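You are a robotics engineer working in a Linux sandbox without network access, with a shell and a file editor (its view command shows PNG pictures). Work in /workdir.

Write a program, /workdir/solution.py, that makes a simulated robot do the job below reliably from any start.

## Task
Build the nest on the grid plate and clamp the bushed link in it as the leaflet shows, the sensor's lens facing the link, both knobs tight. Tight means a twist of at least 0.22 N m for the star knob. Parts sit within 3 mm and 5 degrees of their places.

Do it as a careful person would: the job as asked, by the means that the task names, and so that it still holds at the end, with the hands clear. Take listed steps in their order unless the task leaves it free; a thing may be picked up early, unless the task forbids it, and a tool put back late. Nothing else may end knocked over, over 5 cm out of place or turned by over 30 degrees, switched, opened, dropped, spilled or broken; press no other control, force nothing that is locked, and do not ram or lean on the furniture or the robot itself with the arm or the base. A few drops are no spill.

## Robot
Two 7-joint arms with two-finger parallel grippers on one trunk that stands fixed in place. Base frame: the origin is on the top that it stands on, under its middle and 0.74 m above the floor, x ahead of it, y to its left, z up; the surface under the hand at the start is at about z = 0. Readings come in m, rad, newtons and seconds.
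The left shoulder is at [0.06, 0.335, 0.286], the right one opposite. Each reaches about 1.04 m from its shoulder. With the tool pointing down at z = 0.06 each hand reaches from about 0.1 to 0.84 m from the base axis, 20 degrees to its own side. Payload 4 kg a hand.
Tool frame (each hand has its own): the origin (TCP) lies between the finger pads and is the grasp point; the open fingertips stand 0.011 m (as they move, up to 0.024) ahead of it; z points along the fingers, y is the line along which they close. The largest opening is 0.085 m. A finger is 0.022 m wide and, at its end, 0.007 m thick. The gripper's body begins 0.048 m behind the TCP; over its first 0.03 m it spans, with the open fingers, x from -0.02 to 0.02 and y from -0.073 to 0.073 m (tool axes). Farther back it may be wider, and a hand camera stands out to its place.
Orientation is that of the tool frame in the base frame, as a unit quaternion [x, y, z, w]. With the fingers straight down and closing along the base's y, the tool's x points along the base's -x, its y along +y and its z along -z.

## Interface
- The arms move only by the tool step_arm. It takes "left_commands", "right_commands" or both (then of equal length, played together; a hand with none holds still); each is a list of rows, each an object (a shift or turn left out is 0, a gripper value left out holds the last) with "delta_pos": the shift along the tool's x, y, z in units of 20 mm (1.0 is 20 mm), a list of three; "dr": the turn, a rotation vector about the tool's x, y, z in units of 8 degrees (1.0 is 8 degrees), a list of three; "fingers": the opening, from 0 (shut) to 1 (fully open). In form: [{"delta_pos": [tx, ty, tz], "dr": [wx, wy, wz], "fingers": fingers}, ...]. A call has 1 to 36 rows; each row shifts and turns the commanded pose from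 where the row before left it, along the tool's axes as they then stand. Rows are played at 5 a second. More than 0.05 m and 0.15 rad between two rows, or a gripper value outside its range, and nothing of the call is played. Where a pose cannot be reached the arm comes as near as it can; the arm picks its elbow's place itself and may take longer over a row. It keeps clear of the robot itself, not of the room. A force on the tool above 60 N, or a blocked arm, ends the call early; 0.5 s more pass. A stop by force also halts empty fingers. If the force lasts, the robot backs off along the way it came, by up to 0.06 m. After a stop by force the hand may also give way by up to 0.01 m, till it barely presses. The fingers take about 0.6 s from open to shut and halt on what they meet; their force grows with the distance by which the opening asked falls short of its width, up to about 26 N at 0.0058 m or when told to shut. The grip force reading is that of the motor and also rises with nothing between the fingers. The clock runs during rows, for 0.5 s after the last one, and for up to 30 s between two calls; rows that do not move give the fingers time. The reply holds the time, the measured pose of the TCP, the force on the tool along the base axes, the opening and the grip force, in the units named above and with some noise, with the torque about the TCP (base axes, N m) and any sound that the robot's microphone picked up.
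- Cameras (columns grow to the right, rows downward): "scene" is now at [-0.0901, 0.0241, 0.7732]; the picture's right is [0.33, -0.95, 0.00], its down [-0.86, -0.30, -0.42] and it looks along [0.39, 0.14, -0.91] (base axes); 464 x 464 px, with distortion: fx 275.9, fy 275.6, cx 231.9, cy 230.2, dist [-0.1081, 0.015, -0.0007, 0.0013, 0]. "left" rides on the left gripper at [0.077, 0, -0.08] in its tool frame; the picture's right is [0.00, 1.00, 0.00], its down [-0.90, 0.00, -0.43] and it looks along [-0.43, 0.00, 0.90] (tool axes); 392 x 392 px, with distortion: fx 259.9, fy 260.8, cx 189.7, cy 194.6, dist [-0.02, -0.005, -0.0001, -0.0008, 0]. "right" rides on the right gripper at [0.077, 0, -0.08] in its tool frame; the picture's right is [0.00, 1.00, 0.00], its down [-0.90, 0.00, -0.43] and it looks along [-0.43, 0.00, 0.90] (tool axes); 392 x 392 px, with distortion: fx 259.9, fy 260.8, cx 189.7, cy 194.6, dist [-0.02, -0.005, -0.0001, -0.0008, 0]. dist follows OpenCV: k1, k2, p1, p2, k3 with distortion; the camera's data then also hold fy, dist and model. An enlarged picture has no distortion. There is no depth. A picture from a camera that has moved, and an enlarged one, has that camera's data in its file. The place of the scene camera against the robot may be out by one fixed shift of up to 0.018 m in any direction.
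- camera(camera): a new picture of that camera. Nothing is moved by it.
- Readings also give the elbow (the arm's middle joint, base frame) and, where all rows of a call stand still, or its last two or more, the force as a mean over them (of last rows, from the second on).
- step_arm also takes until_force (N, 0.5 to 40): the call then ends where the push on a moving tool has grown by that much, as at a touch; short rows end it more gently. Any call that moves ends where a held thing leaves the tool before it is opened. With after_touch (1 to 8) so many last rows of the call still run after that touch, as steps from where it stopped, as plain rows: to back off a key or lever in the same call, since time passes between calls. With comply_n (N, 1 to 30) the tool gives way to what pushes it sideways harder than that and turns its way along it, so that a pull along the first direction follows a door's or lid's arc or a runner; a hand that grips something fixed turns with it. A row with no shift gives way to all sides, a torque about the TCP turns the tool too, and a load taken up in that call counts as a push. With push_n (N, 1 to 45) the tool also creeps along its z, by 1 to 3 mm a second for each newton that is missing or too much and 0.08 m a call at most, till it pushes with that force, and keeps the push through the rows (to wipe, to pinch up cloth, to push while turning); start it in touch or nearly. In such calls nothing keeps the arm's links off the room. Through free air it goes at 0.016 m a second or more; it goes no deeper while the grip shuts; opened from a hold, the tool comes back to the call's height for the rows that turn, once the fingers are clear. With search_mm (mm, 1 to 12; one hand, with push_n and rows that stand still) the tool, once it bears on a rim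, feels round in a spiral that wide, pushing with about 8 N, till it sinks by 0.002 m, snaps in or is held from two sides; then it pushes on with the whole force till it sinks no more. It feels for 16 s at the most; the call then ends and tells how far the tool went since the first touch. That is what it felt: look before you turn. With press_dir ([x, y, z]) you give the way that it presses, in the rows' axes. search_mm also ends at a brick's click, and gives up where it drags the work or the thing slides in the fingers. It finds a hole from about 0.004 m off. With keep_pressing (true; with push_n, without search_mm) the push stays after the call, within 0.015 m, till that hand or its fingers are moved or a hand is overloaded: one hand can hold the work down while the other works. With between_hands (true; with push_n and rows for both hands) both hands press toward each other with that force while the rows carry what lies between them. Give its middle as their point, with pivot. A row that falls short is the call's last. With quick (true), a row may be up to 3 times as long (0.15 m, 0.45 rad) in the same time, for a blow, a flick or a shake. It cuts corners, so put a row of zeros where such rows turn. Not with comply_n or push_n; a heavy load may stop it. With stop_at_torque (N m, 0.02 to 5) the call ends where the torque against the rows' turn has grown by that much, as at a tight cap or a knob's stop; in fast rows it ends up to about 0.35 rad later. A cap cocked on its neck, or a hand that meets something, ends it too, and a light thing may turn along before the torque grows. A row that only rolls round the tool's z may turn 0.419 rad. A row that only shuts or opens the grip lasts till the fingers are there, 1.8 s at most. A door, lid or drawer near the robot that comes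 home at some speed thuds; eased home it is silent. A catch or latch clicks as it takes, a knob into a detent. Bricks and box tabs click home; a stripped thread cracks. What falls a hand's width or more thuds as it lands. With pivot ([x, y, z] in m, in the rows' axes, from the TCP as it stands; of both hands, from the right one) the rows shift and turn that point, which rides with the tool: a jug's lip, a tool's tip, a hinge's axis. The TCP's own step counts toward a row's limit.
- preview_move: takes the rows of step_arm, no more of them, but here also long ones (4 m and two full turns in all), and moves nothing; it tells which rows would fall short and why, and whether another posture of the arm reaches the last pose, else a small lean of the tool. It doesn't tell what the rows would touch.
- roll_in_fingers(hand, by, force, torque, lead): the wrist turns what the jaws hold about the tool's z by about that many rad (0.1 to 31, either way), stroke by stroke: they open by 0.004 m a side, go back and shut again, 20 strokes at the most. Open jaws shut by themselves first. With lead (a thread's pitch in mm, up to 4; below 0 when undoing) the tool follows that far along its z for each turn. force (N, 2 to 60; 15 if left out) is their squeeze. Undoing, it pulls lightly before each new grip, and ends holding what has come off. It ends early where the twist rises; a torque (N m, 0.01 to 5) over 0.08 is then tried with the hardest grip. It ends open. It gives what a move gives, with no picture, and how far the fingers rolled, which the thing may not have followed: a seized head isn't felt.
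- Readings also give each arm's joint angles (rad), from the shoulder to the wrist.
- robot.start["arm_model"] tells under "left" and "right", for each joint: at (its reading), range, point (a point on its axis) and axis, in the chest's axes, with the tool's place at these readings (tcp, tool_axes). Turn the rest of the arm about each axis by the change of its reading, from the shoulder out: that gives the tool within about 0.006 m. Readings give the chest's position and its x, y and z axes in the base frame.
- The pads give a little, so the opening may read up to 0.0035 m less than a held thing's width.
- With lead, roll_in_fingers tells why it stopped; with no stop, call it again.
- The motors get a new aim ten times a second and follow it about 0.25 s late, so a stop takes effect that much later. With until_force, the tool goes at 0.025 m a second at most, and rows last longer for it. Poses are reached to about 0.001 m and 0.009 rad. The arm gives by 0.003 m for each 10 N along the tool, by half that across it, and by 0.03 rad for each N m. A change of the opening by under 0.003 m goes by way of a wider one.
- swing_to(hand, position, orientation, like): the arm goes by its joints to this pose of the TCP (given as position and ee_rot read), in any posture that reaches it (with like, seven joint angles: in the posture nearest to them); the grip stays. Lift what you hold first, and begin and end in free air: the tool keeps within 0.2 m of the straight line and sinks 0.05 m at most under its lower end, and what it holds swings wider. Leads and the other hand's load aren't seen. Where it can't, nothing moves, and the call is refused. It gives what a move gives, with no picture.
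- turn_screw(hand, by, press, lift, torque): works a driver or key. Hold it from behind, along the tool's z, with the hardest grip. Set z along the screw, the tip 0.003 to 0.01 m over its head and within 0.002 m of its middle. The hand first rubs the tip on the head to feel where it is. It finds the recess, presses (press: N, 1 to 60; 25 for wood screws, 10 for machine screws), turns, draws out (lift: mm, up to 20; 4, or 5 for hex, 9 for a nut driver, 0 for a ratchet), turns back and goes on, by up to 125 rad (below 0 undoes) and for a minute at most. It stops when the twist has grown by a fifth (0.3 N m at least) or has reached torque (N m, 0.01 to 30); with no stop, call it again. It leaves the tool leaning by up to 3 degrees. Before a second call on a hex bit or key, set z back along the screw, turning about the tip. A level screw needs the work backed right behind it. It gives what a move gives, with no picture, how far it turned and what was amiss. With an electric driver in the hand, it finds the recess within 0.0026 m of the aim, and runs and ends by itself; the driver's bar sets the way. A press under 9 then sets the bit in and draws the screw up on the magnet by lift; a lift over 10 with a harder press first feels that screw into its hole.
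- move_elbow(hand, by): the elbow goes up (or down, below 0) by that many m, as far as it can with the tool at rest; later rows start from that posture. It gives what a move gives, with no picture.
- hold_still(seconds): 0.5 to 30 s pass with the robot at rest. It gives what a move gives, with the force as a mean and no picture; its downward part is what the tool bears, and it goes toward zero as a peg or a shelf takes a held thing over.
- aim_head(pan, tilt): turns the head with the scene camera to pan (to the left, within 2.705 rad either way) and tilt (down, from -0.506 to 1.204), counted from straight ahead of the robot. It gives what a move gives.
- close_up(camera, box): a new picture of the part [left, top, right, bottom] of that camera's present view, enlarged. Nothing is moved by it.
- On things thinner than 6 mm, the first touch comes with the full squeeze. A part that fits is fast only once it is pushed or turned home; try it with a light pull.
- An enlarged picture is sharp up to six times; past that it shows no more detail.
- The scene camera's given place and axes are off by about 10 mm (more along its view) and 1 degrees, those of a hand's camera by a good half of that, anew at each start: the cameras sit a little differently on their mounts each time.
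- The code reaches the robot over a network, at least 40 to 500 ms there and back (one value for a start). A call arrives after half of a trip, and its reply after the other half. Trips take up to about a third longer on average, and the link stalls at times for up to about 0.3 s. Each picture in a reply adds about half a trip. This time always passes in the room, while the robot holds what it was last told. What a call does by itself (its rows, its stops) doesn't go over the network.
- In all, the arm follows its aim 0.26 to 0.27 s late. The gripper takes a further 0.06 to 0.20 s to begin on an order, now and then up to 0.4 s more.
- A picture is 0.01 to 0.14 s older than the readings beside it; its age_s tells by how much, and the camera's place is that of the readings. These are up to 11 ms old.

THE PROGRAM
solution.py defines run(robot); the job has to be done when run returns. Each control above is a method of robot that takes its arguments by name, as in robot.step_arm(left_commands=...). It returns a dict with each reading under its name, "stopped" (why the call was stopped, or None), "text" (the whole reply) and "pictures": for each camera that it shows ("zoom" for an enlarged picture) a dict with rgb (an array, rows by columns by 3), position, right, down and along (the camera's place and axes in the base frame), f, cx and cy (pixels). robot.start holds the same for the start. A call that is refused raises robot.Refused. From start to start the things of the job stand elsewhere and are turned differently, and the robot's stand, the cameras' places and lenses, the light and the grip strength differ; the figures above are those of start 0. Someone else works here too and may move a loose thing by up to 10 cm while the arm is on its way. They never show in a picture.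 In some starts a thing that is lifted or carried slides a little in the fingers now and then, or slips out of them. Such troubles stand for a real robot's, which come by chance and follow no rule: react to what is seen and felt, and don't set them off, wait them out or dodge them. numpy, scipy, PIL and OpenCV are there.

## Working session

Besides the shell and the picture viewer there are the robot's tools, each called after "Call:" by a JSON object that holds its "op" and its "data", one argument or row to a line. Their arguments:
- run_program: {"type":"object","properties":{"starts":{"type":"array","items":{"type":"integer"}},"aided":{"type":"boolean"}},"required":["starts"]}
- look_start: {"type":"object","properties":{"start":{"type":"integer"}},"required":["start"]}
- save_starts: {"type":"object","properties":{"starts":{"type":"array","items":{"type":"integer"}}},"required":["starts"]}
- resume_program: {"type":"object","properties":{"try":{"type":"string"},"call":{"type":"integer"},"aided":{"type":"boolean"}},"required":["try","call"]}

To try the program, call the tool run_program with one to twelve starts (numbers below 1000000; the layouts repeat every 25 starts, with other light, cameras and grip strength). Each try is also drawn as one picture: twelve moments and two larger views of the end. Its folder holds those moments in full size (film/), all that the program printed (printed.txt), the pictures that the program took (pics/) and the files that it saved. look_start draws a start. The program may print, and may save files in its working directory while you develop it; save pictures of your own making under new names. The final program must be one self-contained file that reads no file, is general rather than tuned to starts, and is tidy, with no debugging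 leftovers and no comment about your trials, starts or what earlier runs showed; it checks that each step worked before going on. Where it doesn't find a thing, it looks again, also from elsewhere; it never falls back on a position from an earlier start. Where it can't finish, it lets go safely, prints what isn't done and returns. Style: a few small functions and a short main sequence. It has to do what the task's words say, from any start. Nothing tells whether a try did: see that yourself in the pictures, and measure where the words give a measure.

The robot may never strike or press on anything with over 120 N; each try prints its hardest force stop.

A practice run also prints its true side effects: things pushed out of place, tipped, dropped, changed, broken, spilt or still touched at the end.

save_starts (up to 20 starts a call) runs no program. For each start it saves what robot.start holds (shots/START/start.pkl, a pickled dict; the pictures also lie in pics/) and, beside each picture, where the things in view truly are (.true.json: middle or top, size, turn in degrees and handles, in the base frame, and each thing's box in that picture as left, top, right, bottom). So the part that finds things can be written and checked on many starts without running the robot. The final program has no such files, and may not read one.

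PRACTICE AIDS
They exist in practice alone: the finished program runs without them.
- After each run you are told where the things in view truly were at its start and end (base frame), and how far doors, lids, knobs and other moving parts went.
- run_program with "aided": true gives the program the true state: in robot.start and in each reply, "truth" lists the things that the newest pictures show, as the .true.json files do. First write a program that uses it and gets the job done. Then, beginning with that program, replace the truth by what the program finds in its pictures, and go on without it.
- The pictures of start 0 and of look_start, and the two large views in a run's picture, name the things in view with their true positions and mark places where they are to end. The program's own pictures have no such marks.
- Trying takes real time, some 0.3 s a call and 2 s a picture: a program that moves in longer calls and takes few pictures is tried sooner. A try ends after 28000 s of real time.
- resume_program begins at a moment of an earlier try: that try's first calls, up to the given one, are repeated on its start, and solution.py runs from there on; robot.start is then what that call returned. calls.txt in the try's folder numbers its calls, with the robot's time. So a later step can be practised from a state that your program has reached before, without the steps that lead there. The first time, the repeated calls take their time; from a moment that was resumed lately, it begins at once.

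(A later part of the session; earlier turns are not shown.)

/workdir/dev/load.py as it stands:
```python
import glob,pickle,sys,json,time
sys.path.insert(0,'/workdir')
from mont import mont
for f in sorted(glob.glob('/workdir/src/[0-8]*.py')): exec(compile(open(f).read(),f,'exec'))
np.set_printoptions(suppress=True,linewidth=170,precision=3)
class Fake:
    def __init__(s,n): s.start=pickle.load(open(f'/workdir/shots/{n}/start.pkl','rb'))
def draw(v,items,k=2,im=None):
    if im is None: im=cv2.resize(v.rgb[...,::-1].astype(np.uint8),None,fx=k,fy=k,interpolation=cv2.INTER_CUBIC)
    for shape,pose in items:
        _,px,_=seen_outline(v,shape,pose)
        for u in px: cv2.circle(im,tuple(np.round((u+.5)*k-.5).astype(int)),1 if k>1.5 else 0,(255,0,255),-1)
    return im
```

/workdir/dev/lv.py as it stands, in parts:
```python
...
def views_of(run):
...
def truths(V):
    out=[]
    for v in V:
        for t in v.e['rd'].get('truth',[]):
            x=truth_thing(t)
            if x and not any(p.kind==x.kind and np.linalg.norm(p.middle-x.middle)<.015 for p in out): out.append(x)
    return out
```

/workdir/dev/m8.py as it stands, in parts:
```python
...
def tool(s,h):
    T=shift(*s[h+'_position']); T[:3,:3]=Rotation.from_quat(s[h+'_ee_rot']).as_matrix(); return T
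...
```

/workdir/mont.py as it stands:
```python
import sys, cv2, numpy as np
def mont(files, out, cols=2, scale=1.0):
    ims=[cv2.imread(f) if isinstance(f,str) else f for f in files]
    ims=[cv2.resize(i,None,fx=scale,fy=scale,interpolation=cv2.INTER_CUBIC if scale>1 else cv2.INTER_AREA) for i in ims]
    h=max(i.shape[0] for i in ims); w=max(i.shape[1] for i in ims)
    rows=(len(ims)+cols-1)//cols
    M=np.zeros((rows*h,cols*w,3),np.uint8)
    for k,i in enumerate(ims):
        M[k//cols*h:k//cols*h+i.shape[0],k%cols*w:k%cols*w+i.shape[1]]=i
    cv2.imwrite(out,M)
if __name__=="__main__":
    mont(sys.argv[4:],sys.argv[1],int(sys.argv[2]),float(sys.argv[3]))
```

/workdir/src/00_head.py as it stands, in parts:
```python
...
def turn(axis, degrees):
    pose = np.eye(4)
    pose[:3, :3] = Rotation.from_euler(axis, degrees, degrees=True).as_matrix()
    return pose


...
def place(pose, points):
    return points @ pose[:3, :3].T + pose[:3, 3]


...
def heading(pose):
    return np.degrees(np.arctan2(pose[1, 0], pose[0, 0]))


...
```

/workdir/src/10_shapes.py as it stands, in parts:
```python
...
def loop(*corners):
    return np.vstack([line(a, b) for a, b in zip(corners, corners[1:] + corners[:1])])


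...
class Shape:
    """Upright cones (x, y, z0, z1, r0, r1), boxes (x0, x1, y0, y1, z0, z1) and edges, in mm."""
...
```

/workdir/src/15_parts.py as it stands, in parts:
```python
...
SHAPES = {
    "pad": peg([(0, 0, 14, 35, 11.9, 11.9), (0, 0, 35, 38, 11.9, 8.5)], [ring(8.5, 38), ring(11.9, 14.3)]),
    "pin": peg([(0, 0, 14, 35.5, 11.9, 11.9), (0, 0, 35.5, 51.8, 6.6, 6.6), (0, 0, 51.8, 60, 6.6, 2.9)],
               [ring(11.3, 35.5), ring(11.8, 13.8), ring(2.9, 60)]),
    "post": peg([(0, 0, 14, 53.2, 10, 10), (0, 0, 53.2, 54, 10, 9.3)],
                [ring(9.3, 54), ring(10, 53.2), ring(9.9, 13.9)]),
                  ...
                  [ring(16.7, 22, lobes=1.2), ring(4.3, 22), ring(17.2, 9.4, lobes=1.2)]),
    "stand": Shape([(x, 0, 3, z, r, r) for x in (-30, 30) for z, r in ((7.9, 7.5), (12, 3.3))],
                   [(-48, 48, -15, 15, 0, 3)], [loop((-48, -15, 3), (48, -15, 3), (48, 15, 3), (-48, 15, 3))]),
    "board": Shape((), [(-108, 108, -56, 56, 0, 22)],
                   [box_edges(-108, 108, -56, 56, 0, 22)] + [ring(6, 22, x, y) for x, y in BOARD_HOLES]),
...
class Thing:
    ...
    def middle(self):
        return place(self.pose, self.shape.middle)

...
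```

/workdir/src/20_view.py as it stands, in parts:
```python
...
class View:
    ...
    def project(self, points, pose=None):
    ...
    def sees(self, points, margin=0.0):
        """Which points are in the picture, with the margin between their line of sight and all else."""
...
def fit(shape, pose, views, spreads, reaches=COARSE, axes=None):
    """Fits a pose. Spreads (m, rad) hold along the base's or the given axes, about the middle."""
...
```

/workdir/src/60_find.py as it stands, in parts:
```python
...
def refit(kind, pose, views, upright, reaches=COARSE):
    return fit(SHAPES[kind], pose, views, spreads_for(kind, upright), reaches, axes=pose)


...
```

View /workdir/v/su7.png

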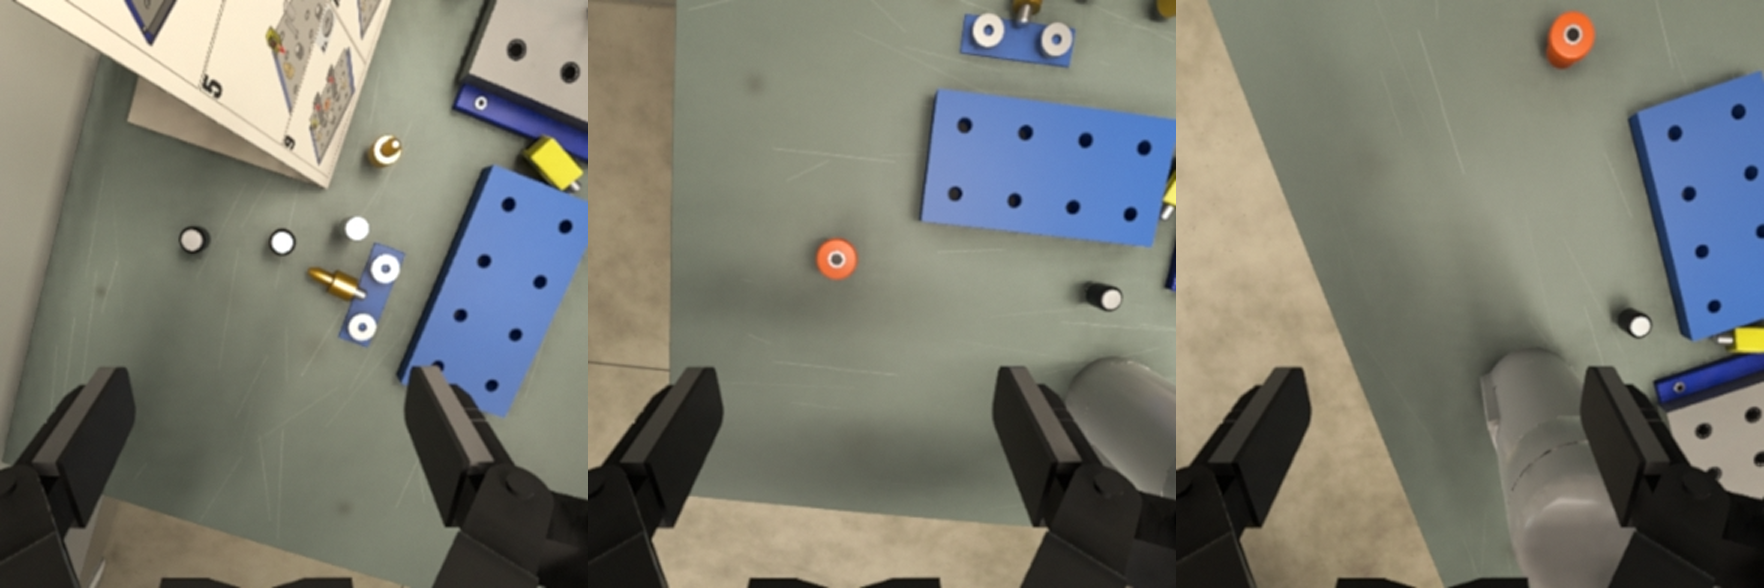

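View /workdir/v/sc7.png

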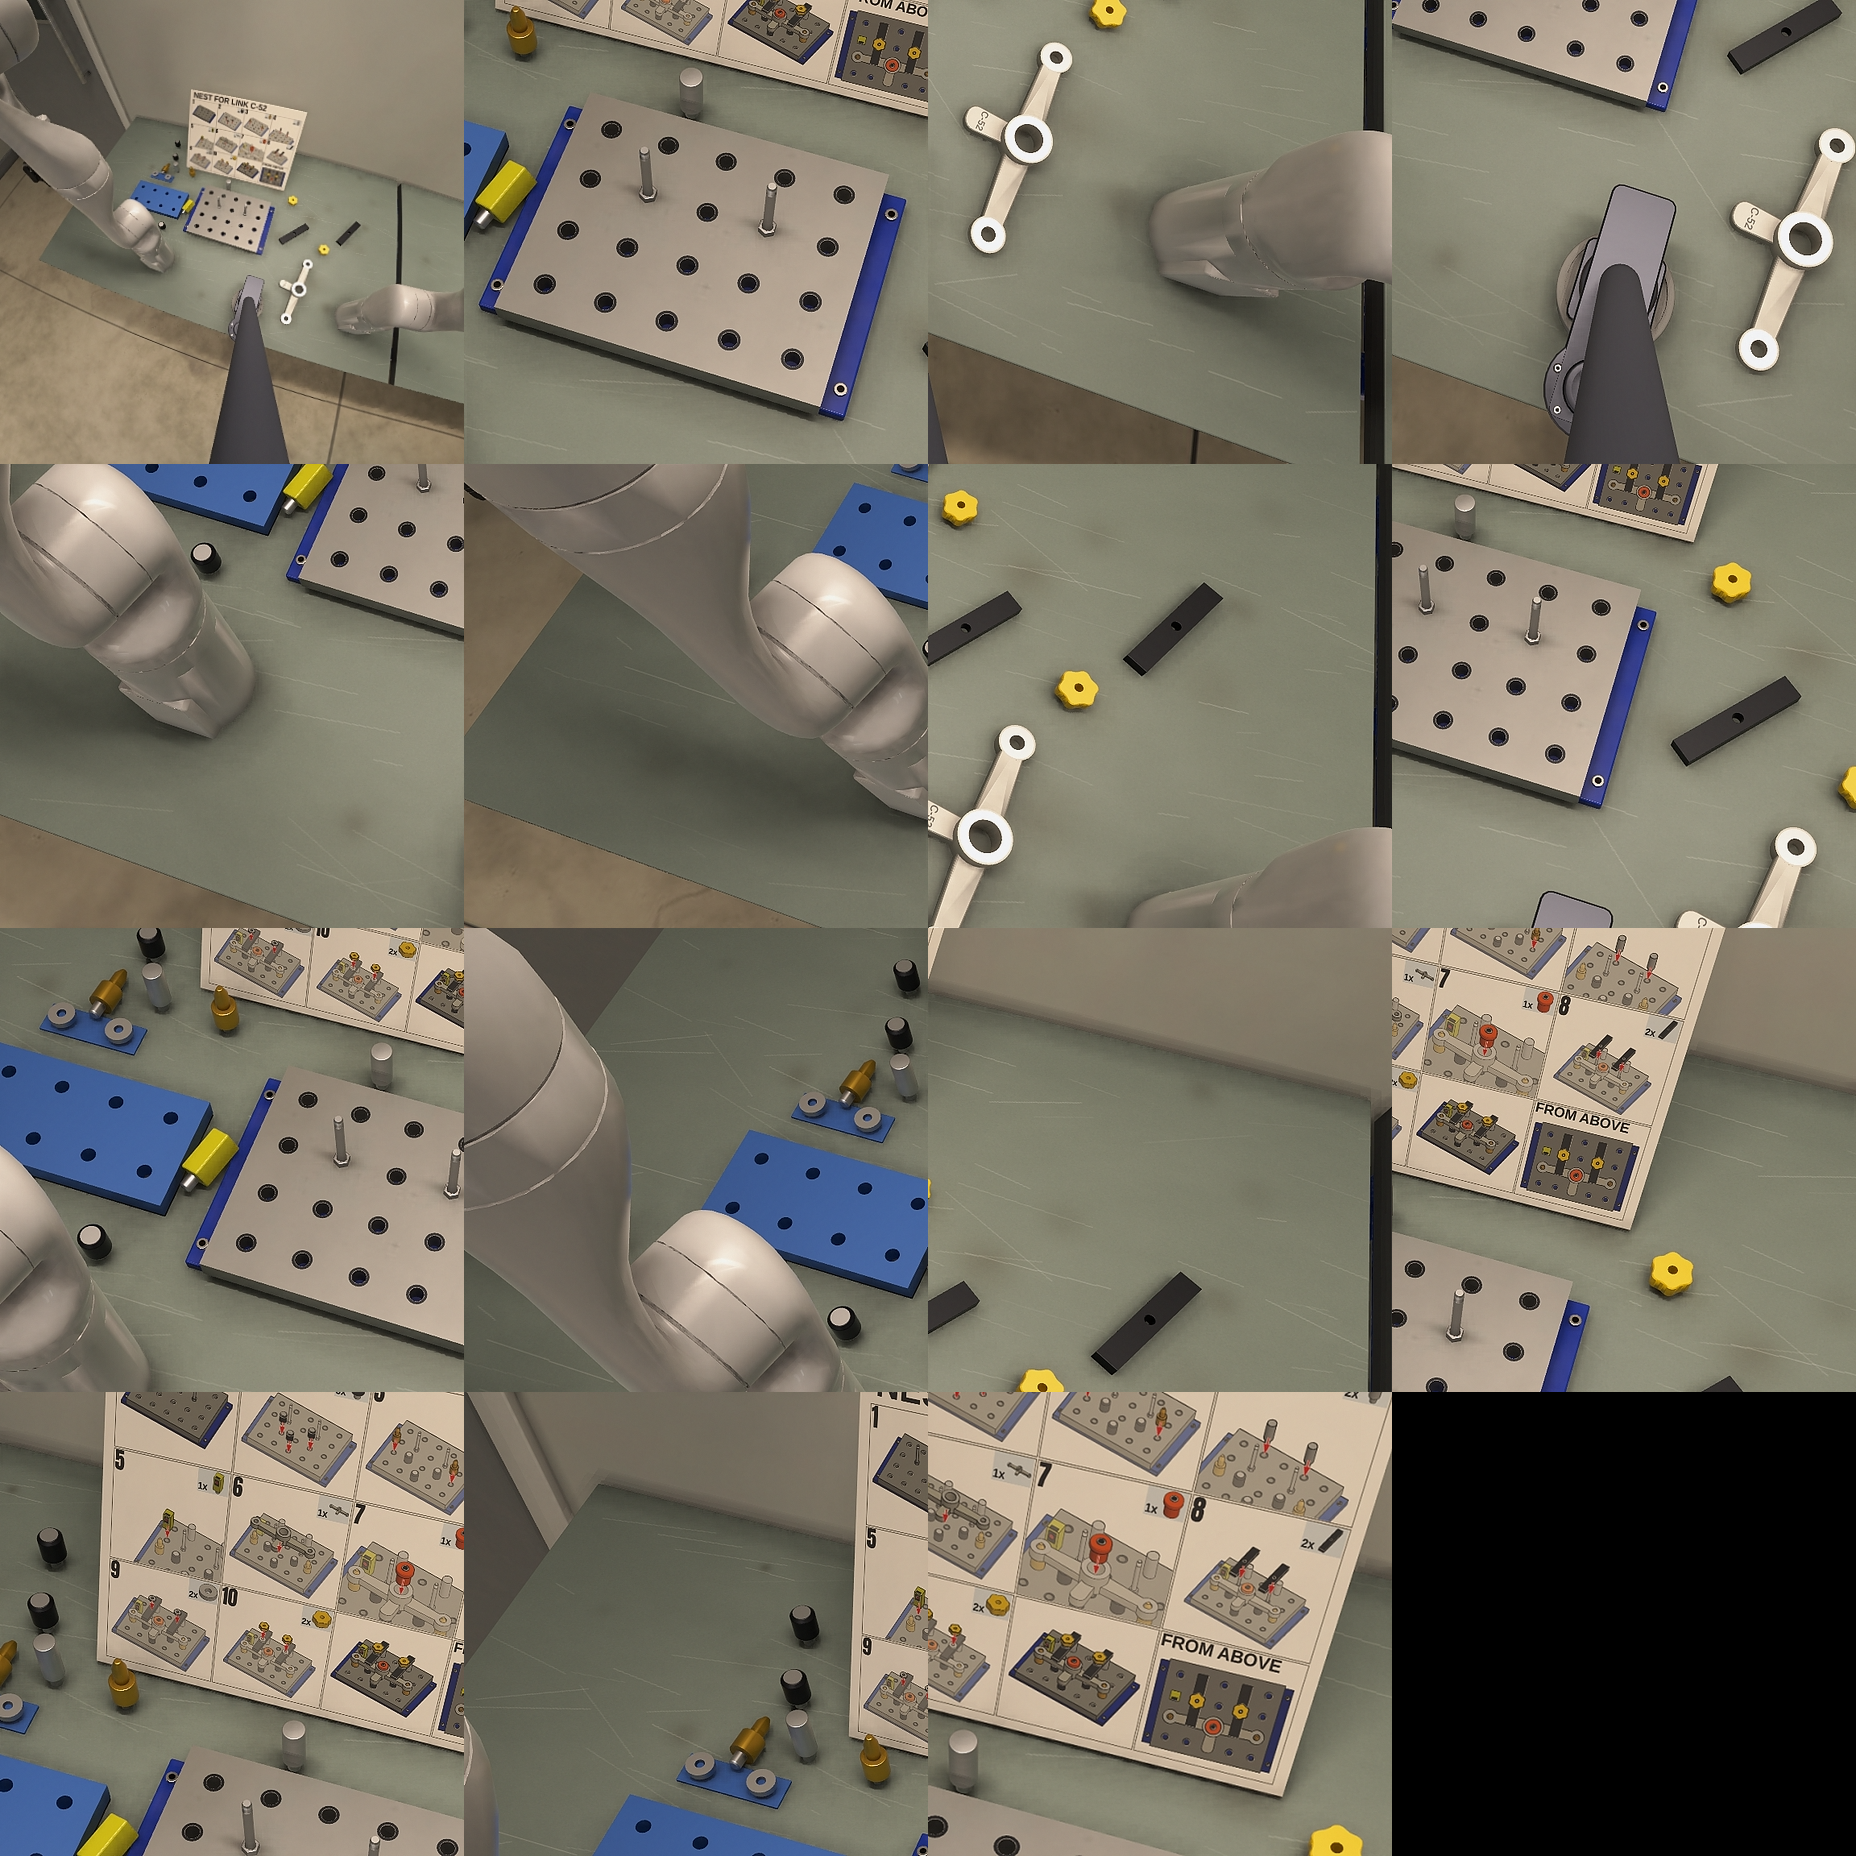

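```bash
cd /workdir && grep -v '^$' runs/007_start2/printed.txt | tail -14 | cut -c1-260; grep -v '^$' runs/007_start0/printed.txt | grep -E "refit|inhand|placed|cost" | cut -c1-110 | awk '{printf "%s |", $0; if (NR%5==0) print ""}' | sed 's/  */ /g' | cut -c1-330
```

```text
  File "solution.py", line 1139, in run
    pick(cell,part,plan); put(cell,plan)
    ~~~~^^^^^^^^^^^^^^^^
  File "solution.py", line 1069, in pick
    arm.travel(shift(z=HOVER)@goal,opening=plan.hold.opening)
    ~~~~~~~~~~^^^^^^^^^^^^^^^^^^^^^^^^^^^^^^^^^^^^^^^^^^^^^^^
  File "solution.py", line 1051, in _travel
    t=self.cell.readings['t']; _tr(self,goal,joints,*a,**k)
                               ~~~^^^^^^^^^^^^^^^^^^^^^^^^^
  File "solution.py", line 676, in travel
    raise Trouble(f"the {self.side} arm found no way to {np.round(goal[:3, 3], 3)}")
<run_path>.Trouble: the right arm found no way to [0.119 0.271 0.105]
pad [0.247 0.39 0. ] left cost 2.9 tilt -20 18:43:04 | refit [-0.106 -0.184 0. ] 0.0 0.88 | inhand [-0.077 0.361 0.64 ] [ 0.003 0.428 -0. ] 0.86 | inhand [0.024 0.362 0.122] [-0.021 -0.217 0. ] 0.89 | placed [-0.424 0.148 -1.177] 0.7 0.0 0.81 |
pad [0.148 0.374 0. ] right cost 3.2 tilt -20 18:44:08 | refit [-0.566 -0.051 0. ] 0.0 0.88 | inhand [-0.214 -0.558 0.767] [-0.121 0.446 0. ] 0.8 | inhand [-0.014 -0.577 0.662] [-0.014 0.587 -0. ] 0.56 | placed [-0.469 -0.683 0.325] 0.3 0.0 0.69 |
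pad [0.23 0.643 0. ] left cost 2.1 tilt -10 18:45:29 | refit [0.483 0.126 0. ] 0.0 0.88 | inhand [-0.873 0.262 1.168] [-0.246 0.443 0. ] 0.84 | inhand [-0.451 0.269 0.073] [-0.248 -0.335 0. ] 0.85 | placed [-0.681 -0.037 -0.954] 0.7 0.0 0.88 |
pin [0.561 0.433 0. ] left cost 1.0 tilt 0 18:46:29 | refit [-0.046 0.173 0. ] 0.0 0.58 | inhand [-0.791 -0.402 0.071] [-0.329 0.576 -0. ] 0.62 | inhand [ 0.538 -0.564 -1.351] [ 0.022 0.165 -0. ] 0.59 | placed [-0.452 0.358 -1.038] 1.5 -0.0 0.66 |
pin [0.153 0.639 0. ] left cost 1.9 tilt -10 18:47:26 | refit [0.141 0.386 0. ] 0.0 0.6 | inhand [-0.258 -0.406 0.061] [-0.026 -0.21 -0. ] 0.6 | inhand [-0.138 -0.214 -0.059] [-0.306 -0.351 -0. ] 0.59 | placed [ 0.48 -0.658 -0.517] 1.0 0.0 0.64 |
post [0.355 0.356 0. ] left cost 0.9 tilt 0 18:48:16 | refit [-0.238 0.513 0. ] 0.0 0.77 | inhand [-0.898 -0.489 0.989] [-0.055 1.128 0. ] 0.63 | inhand [-1.645 -0.61 2.324] [-0.163 2.185 0. ] 0.77 | placed [-0.306 0.566 0.531] 0.1 -0.0 0.76 |
post [0.482 0.148 0. ] left cost 0.1 tilt 0 18:49:06 | refit [0.294 1.007 0. ] 0.0 0.73 | inhand [-1.563 0.623 2.214] [ 0.119 2.056 -0. ] 0.71 | inhand [-1.469 0.602 2.111] [ 0.179 2.041 -0. ] 0.75 | placed [ 0.504 -0.143 0.152] 0.1 -0.0 0.76 |
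sensor [0.612 0.585 0. ] left cost 1.4 tilt 0 18:49:44 | refit [ 0.107 -0.167 0. ] -0.5 0.75 | inhand [ 0.829 -0.464 0.173] [-0.48 1.138 0. ] 0.74 | inhand [ 0.982 -0.557 -0.147] [-0.361 0.941 0. ] 0.65 | placed [1.395 0.609 0.945] 1.1 0.2 0.78 |
link [ 0.204 -0.19 0. ] left cost 0.3 tilt 0 18:50:21 | refit [0.877 0.066 0. ] -0.2 0.77 | inhand [ 0.434 -0.622 0.003] [-0.166 -0.118 0.135] 0.73 | inhand [ 0.381 -0.62 -0.078] [-0.175 -0.184 0.14 ] 0.74 | placed [ 0.742 -0.1 -0.223] 0.2 -0.2 0.74 |
bush [0.325 0.672 0. ] left cost 3.0 tilt 0 18:51:16 | refit [ 0.204 -0.158 0. ] 0.0 0.8 | inhand [-0.412 -0.555 0.043] [-0.216 -0.375 -0. ] 0.75 | inhand [-0.161 -0.53 -0.216] [-0.351 0.091 0. ] 0.78 | placed [ 0.144 -0.112 -0.609] 0.7 -0.0 0.78 |
strap [ 0.541 -0.169 0. ] right cost 1.9 tilt 0 18:52:11 | refit [ 0.336 -0.009 0. ] 0.0 0.72 | inhand [-0.241 -0.173 1.218] [-0.133 0.061 0. ] 0.85 | inhand [-0.189 -0.211 1.136] [-0.113 0.062 -0. ] 0.86 | placed [ 0.191 0.332 -1.164] 0.3 0.3 0.82 |
strap [ 0.315 -0.244 0. ] left cost 1.8 tilt 0 18:53:05 | refit [ 0.362 -0.461 0. ] 0.3 0.81 | inhand [-0.513 0.624 1.09 ] [ 0.072 -0.32 0. ] 0.86 | inhand [-0.492 0.599 0.838] [-0.014 -0.106 0. ] 0.84 | placed [-0.101 0.704 -1.391] 0.1 0.3 0.85 |
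washer [0.484 0.515 0.008] left cost 0.9 tilt 0 18:54:15 | refit [ 0.256 -0.217 0. ] 0.0 0.95 | inhand [-0.291 -0.538 0.338] [ 0.118 -0.18 -0. ] 0.87 | inhand [-0.176 -0.542 0.186] [0.066 0.012 0. ] 0.87 | placed [-0.666 0.122 -0.435] 0.2 -0.0 0.85 |
washer [0.467 0.457 0.008] left cost 0.9 tilt 0 18:55:22 | refit [-0.404 0.811 0. ] 0.0 0.94 | inhand [-0.614 0.837 0.306] [0.012 0.066 0. ] 0.83 | inhand [-0.411 0.802 -0.011] [0.08 0.28 0. ] 0.82 | placed [ 0.168 0.62 -0.616] 0.3 -0.0 0.86 |
knob [0.183 0.156 0. ] right cost 0.8 tilt 0 18:56:32 | refit [ 0.207 -0.468 0. ] -0.1 0.37 | inhand [ 0.475 -0.577 -0.345] [-0.113 0.352 0. ] 0.39 | inhand [ 1.102 -0.276 -2.378] [-0.176 -5.054 -0. ] 0.37 | placed [-0.374 -0.073 -0.175] 0.3 -7.7 0.73 |
knob [ 0.416 -0.264 0. ] right cost 0.6 tilt 0 19:01:06 | refit [-0.413 -0.659 0. ] 1.7 0.36 | inhand [ 0.965 0.068 -0.991] [ 0.063 -0.248 0. ] 0.43 | inhand [ 0.091 0.096 -0.153] [ 0.036 -0.8 0. ] 0.41 | placed [ 0.282 -0.357 -0.469] 0.2 -4.0 0.42 |
```

```bash
cd /workdir && cat > dev/t4.py <<'E'
exec(open('/workdir/dev/load.py').read()); exec(open('/workdir/dev/lv.py').read())
ims=[]
for run in ['007_start0','006_start8']:
    d,V=views_of(run); cell=d['cell']
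    V=[v for v in V if v.tag=='survey' or v.tag=='scene' and v.zoom]; T=truths(V)
    st=[t for t in T if t.kind=='stand'][0]; print(st.pose[:3,3],heading(st.pose),[t.pose[:3,3] for t in T if t.kind=='washer'])
    for v in V:
        if v.sees(st.middle[None])[0]:
            pose,share=refit('stand',st.pose,[v],True)
            print(v.cam,share,(pose[:3,3]-st.pose[:3,3])*1000)
            u=v.project(st.middle); k=3
            im=draw(v,[(SHAPES['stand'],pose)],k)
            x,y=(u*k).astype(int); ims.append(im[max(y-150,0):y+150,max(x-200,0):x+200])
mont(ims,'v/a.png',4)
E
OMP_NUM_THREADS=1 python3 dev/t4.py; python3 -m pyflakes --version
```

```text
[0.476 0.486 0.   ] -106.99999999999999 [array([0.484, 0.515, 0.008]), array([0.467, 0.457, 0.008])]
left 0.5712857395769723 [-0.243  2.821  0.   ]
left 0.4785656924827652 [-0.397  2.333  0.   ]
scene 0.583394589248592 [-0.39  -1.442  0.   ]
scene 0.5767661542948292 [-0.867 -1.48   0.   ]
scene 0.6146697909264861 [-0.793 -1.617  0.   ]
[0.461 0.519 0.   ] -121.0 [array([0.476, 0.545, 0.008]), array([0.446, 0.493, 0.008])]
left 0.5114091810757005 [0.878 2.589 0.   ]
left 0.5675902237104402 [-1.771 -1.605  0.   ]
scene 0.6514376425012469 [-1.03  -2.112  0.   ]
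scene 0.6663795464868654 [-1.015 -2.19   0.   ]
scene 0.615984221947872 [-1.197 -2.445  0.   ]
python3.13: No module named pyflakes
```

View /workdir/v/a.png

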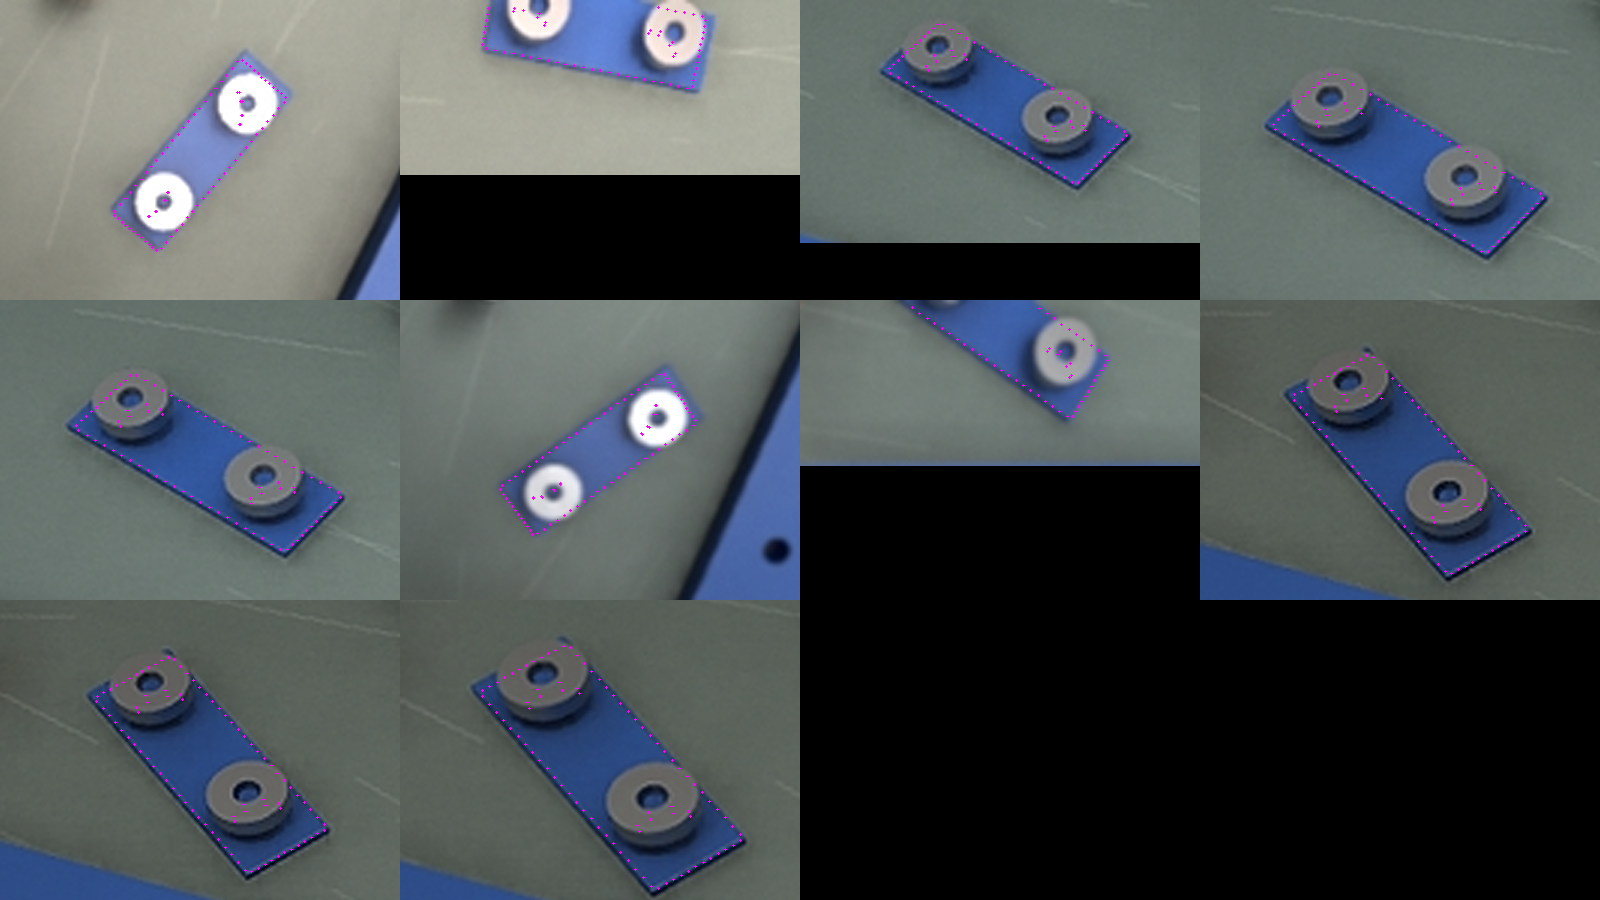

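```bash
cd /workdir && python3 - <<'E'
import re
p='src/15_parts.py'; s=open(p).read()
old=s[s.index('    "stand": Shape('):s.index('    "board": Shape(')]
new='''    "stand": Shape([(x, 0, z, z + 2.5, r, r) for x in (-30, 30) for z, r in ((3, 7.5), (5.4, 7.5), (8, 3.3))],
                   [(-50, 50, -16, 16, 0, 3)], [loop((-50, -16, 3), (50, -16, 3), (50, 16, 3), (-50, 16, 3))]),
'''
open(p,'w').write(s.replace(old,new))
E
OMP_NUM_THREADS=1 python3 dev/t4.py
cat > dev/t5.py <<'E'
exec(open('/workdir/dev/load.py').read()); exec(open('/workdir/dev/lv.py').read())
d,V=views_of('007_start0'); cell=d['cell']; ims=[]
for kind in ['pin','post','sensor','knob']:
    n=0
    for tag in('hover','hand','placed'):
        vs=[v for v in V if v.tag==tag+' '+kind and v.zoom]
        for v in vs[:1]+(vs[-1:] if tag=='hover' else []):
            if tag=='hand': pose=v.tool@v.e['grips'][v.cam][1]
            else:
                c=[p for k,p,pl in v.e['things'] if k==kind]; pose=min(c,key=lambda p:np.linalg.norm(v.project(place(p,SHAPES[kind].middle))-196))
            if kind=='knob' and tag!='placed': pose=pose@turn('z',30)
            pose,share=fit(SHAPES[kind],pose,[v],[.002,.002,.001,.02,.02,.1*(kind in('knob','sensor'))]); print(kind,tag,round(share,2),end='; ')
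            ims.append(draw(v,[(SHAPES[kind],pose)],1.15))
mont(ims,'v/a.png',4)
E
OMP_NUM_THREADS=1 python3 dev/t5.py
```

```text
[0.476 0.486 0.   ] -106.99999999999999 [array([0.484, 0.515, 0.008]), array([0.467, 0.457, 0.008])]
left 0.8221924221722343 [0.252 0.191 0.   ]
left 0.7451190495609753 [-0.008  0.14   0.   ]
scene 0.7026026316481866 [-0.274  0.4    0.   ]
scene 0.7182147149511523 [ 0.314 -0.02   0.   ]
scene 0.7153473046253 [0.305 0.055 0.   ]
[0.461 0.519 0.   ] -121.0 [array([0.476, 0.545, 0.008]), array([0.446, 0.493, 0.008])]
left 0.7684116418499153 [ 0.556 -0.099  0.   ]
left 0.6229967142005846 [-0.042 -0.364  0.   ]
scene 0.7786500247991883 [-0.657 -0.172  0.   ]
scene 0.7801675342565498 [-0.631 -0.219  0.   ]
scene 0.7848507052292669 [-0.728 -0.436  0.   ]
pin hover 0.8; pin hover 0.82; pin hand 0.83; pin placed 0.89; post hover 0.78; post hover 0.79; post hand 0.76; post placed 0.83; sensor hover 0.73; sensor hover 0.73; sensor hand 0.74; sensor placed 0.79; knob hover 0.83; knob hover 0.83; knob hand 0.84; knob placed 0.71; 
```

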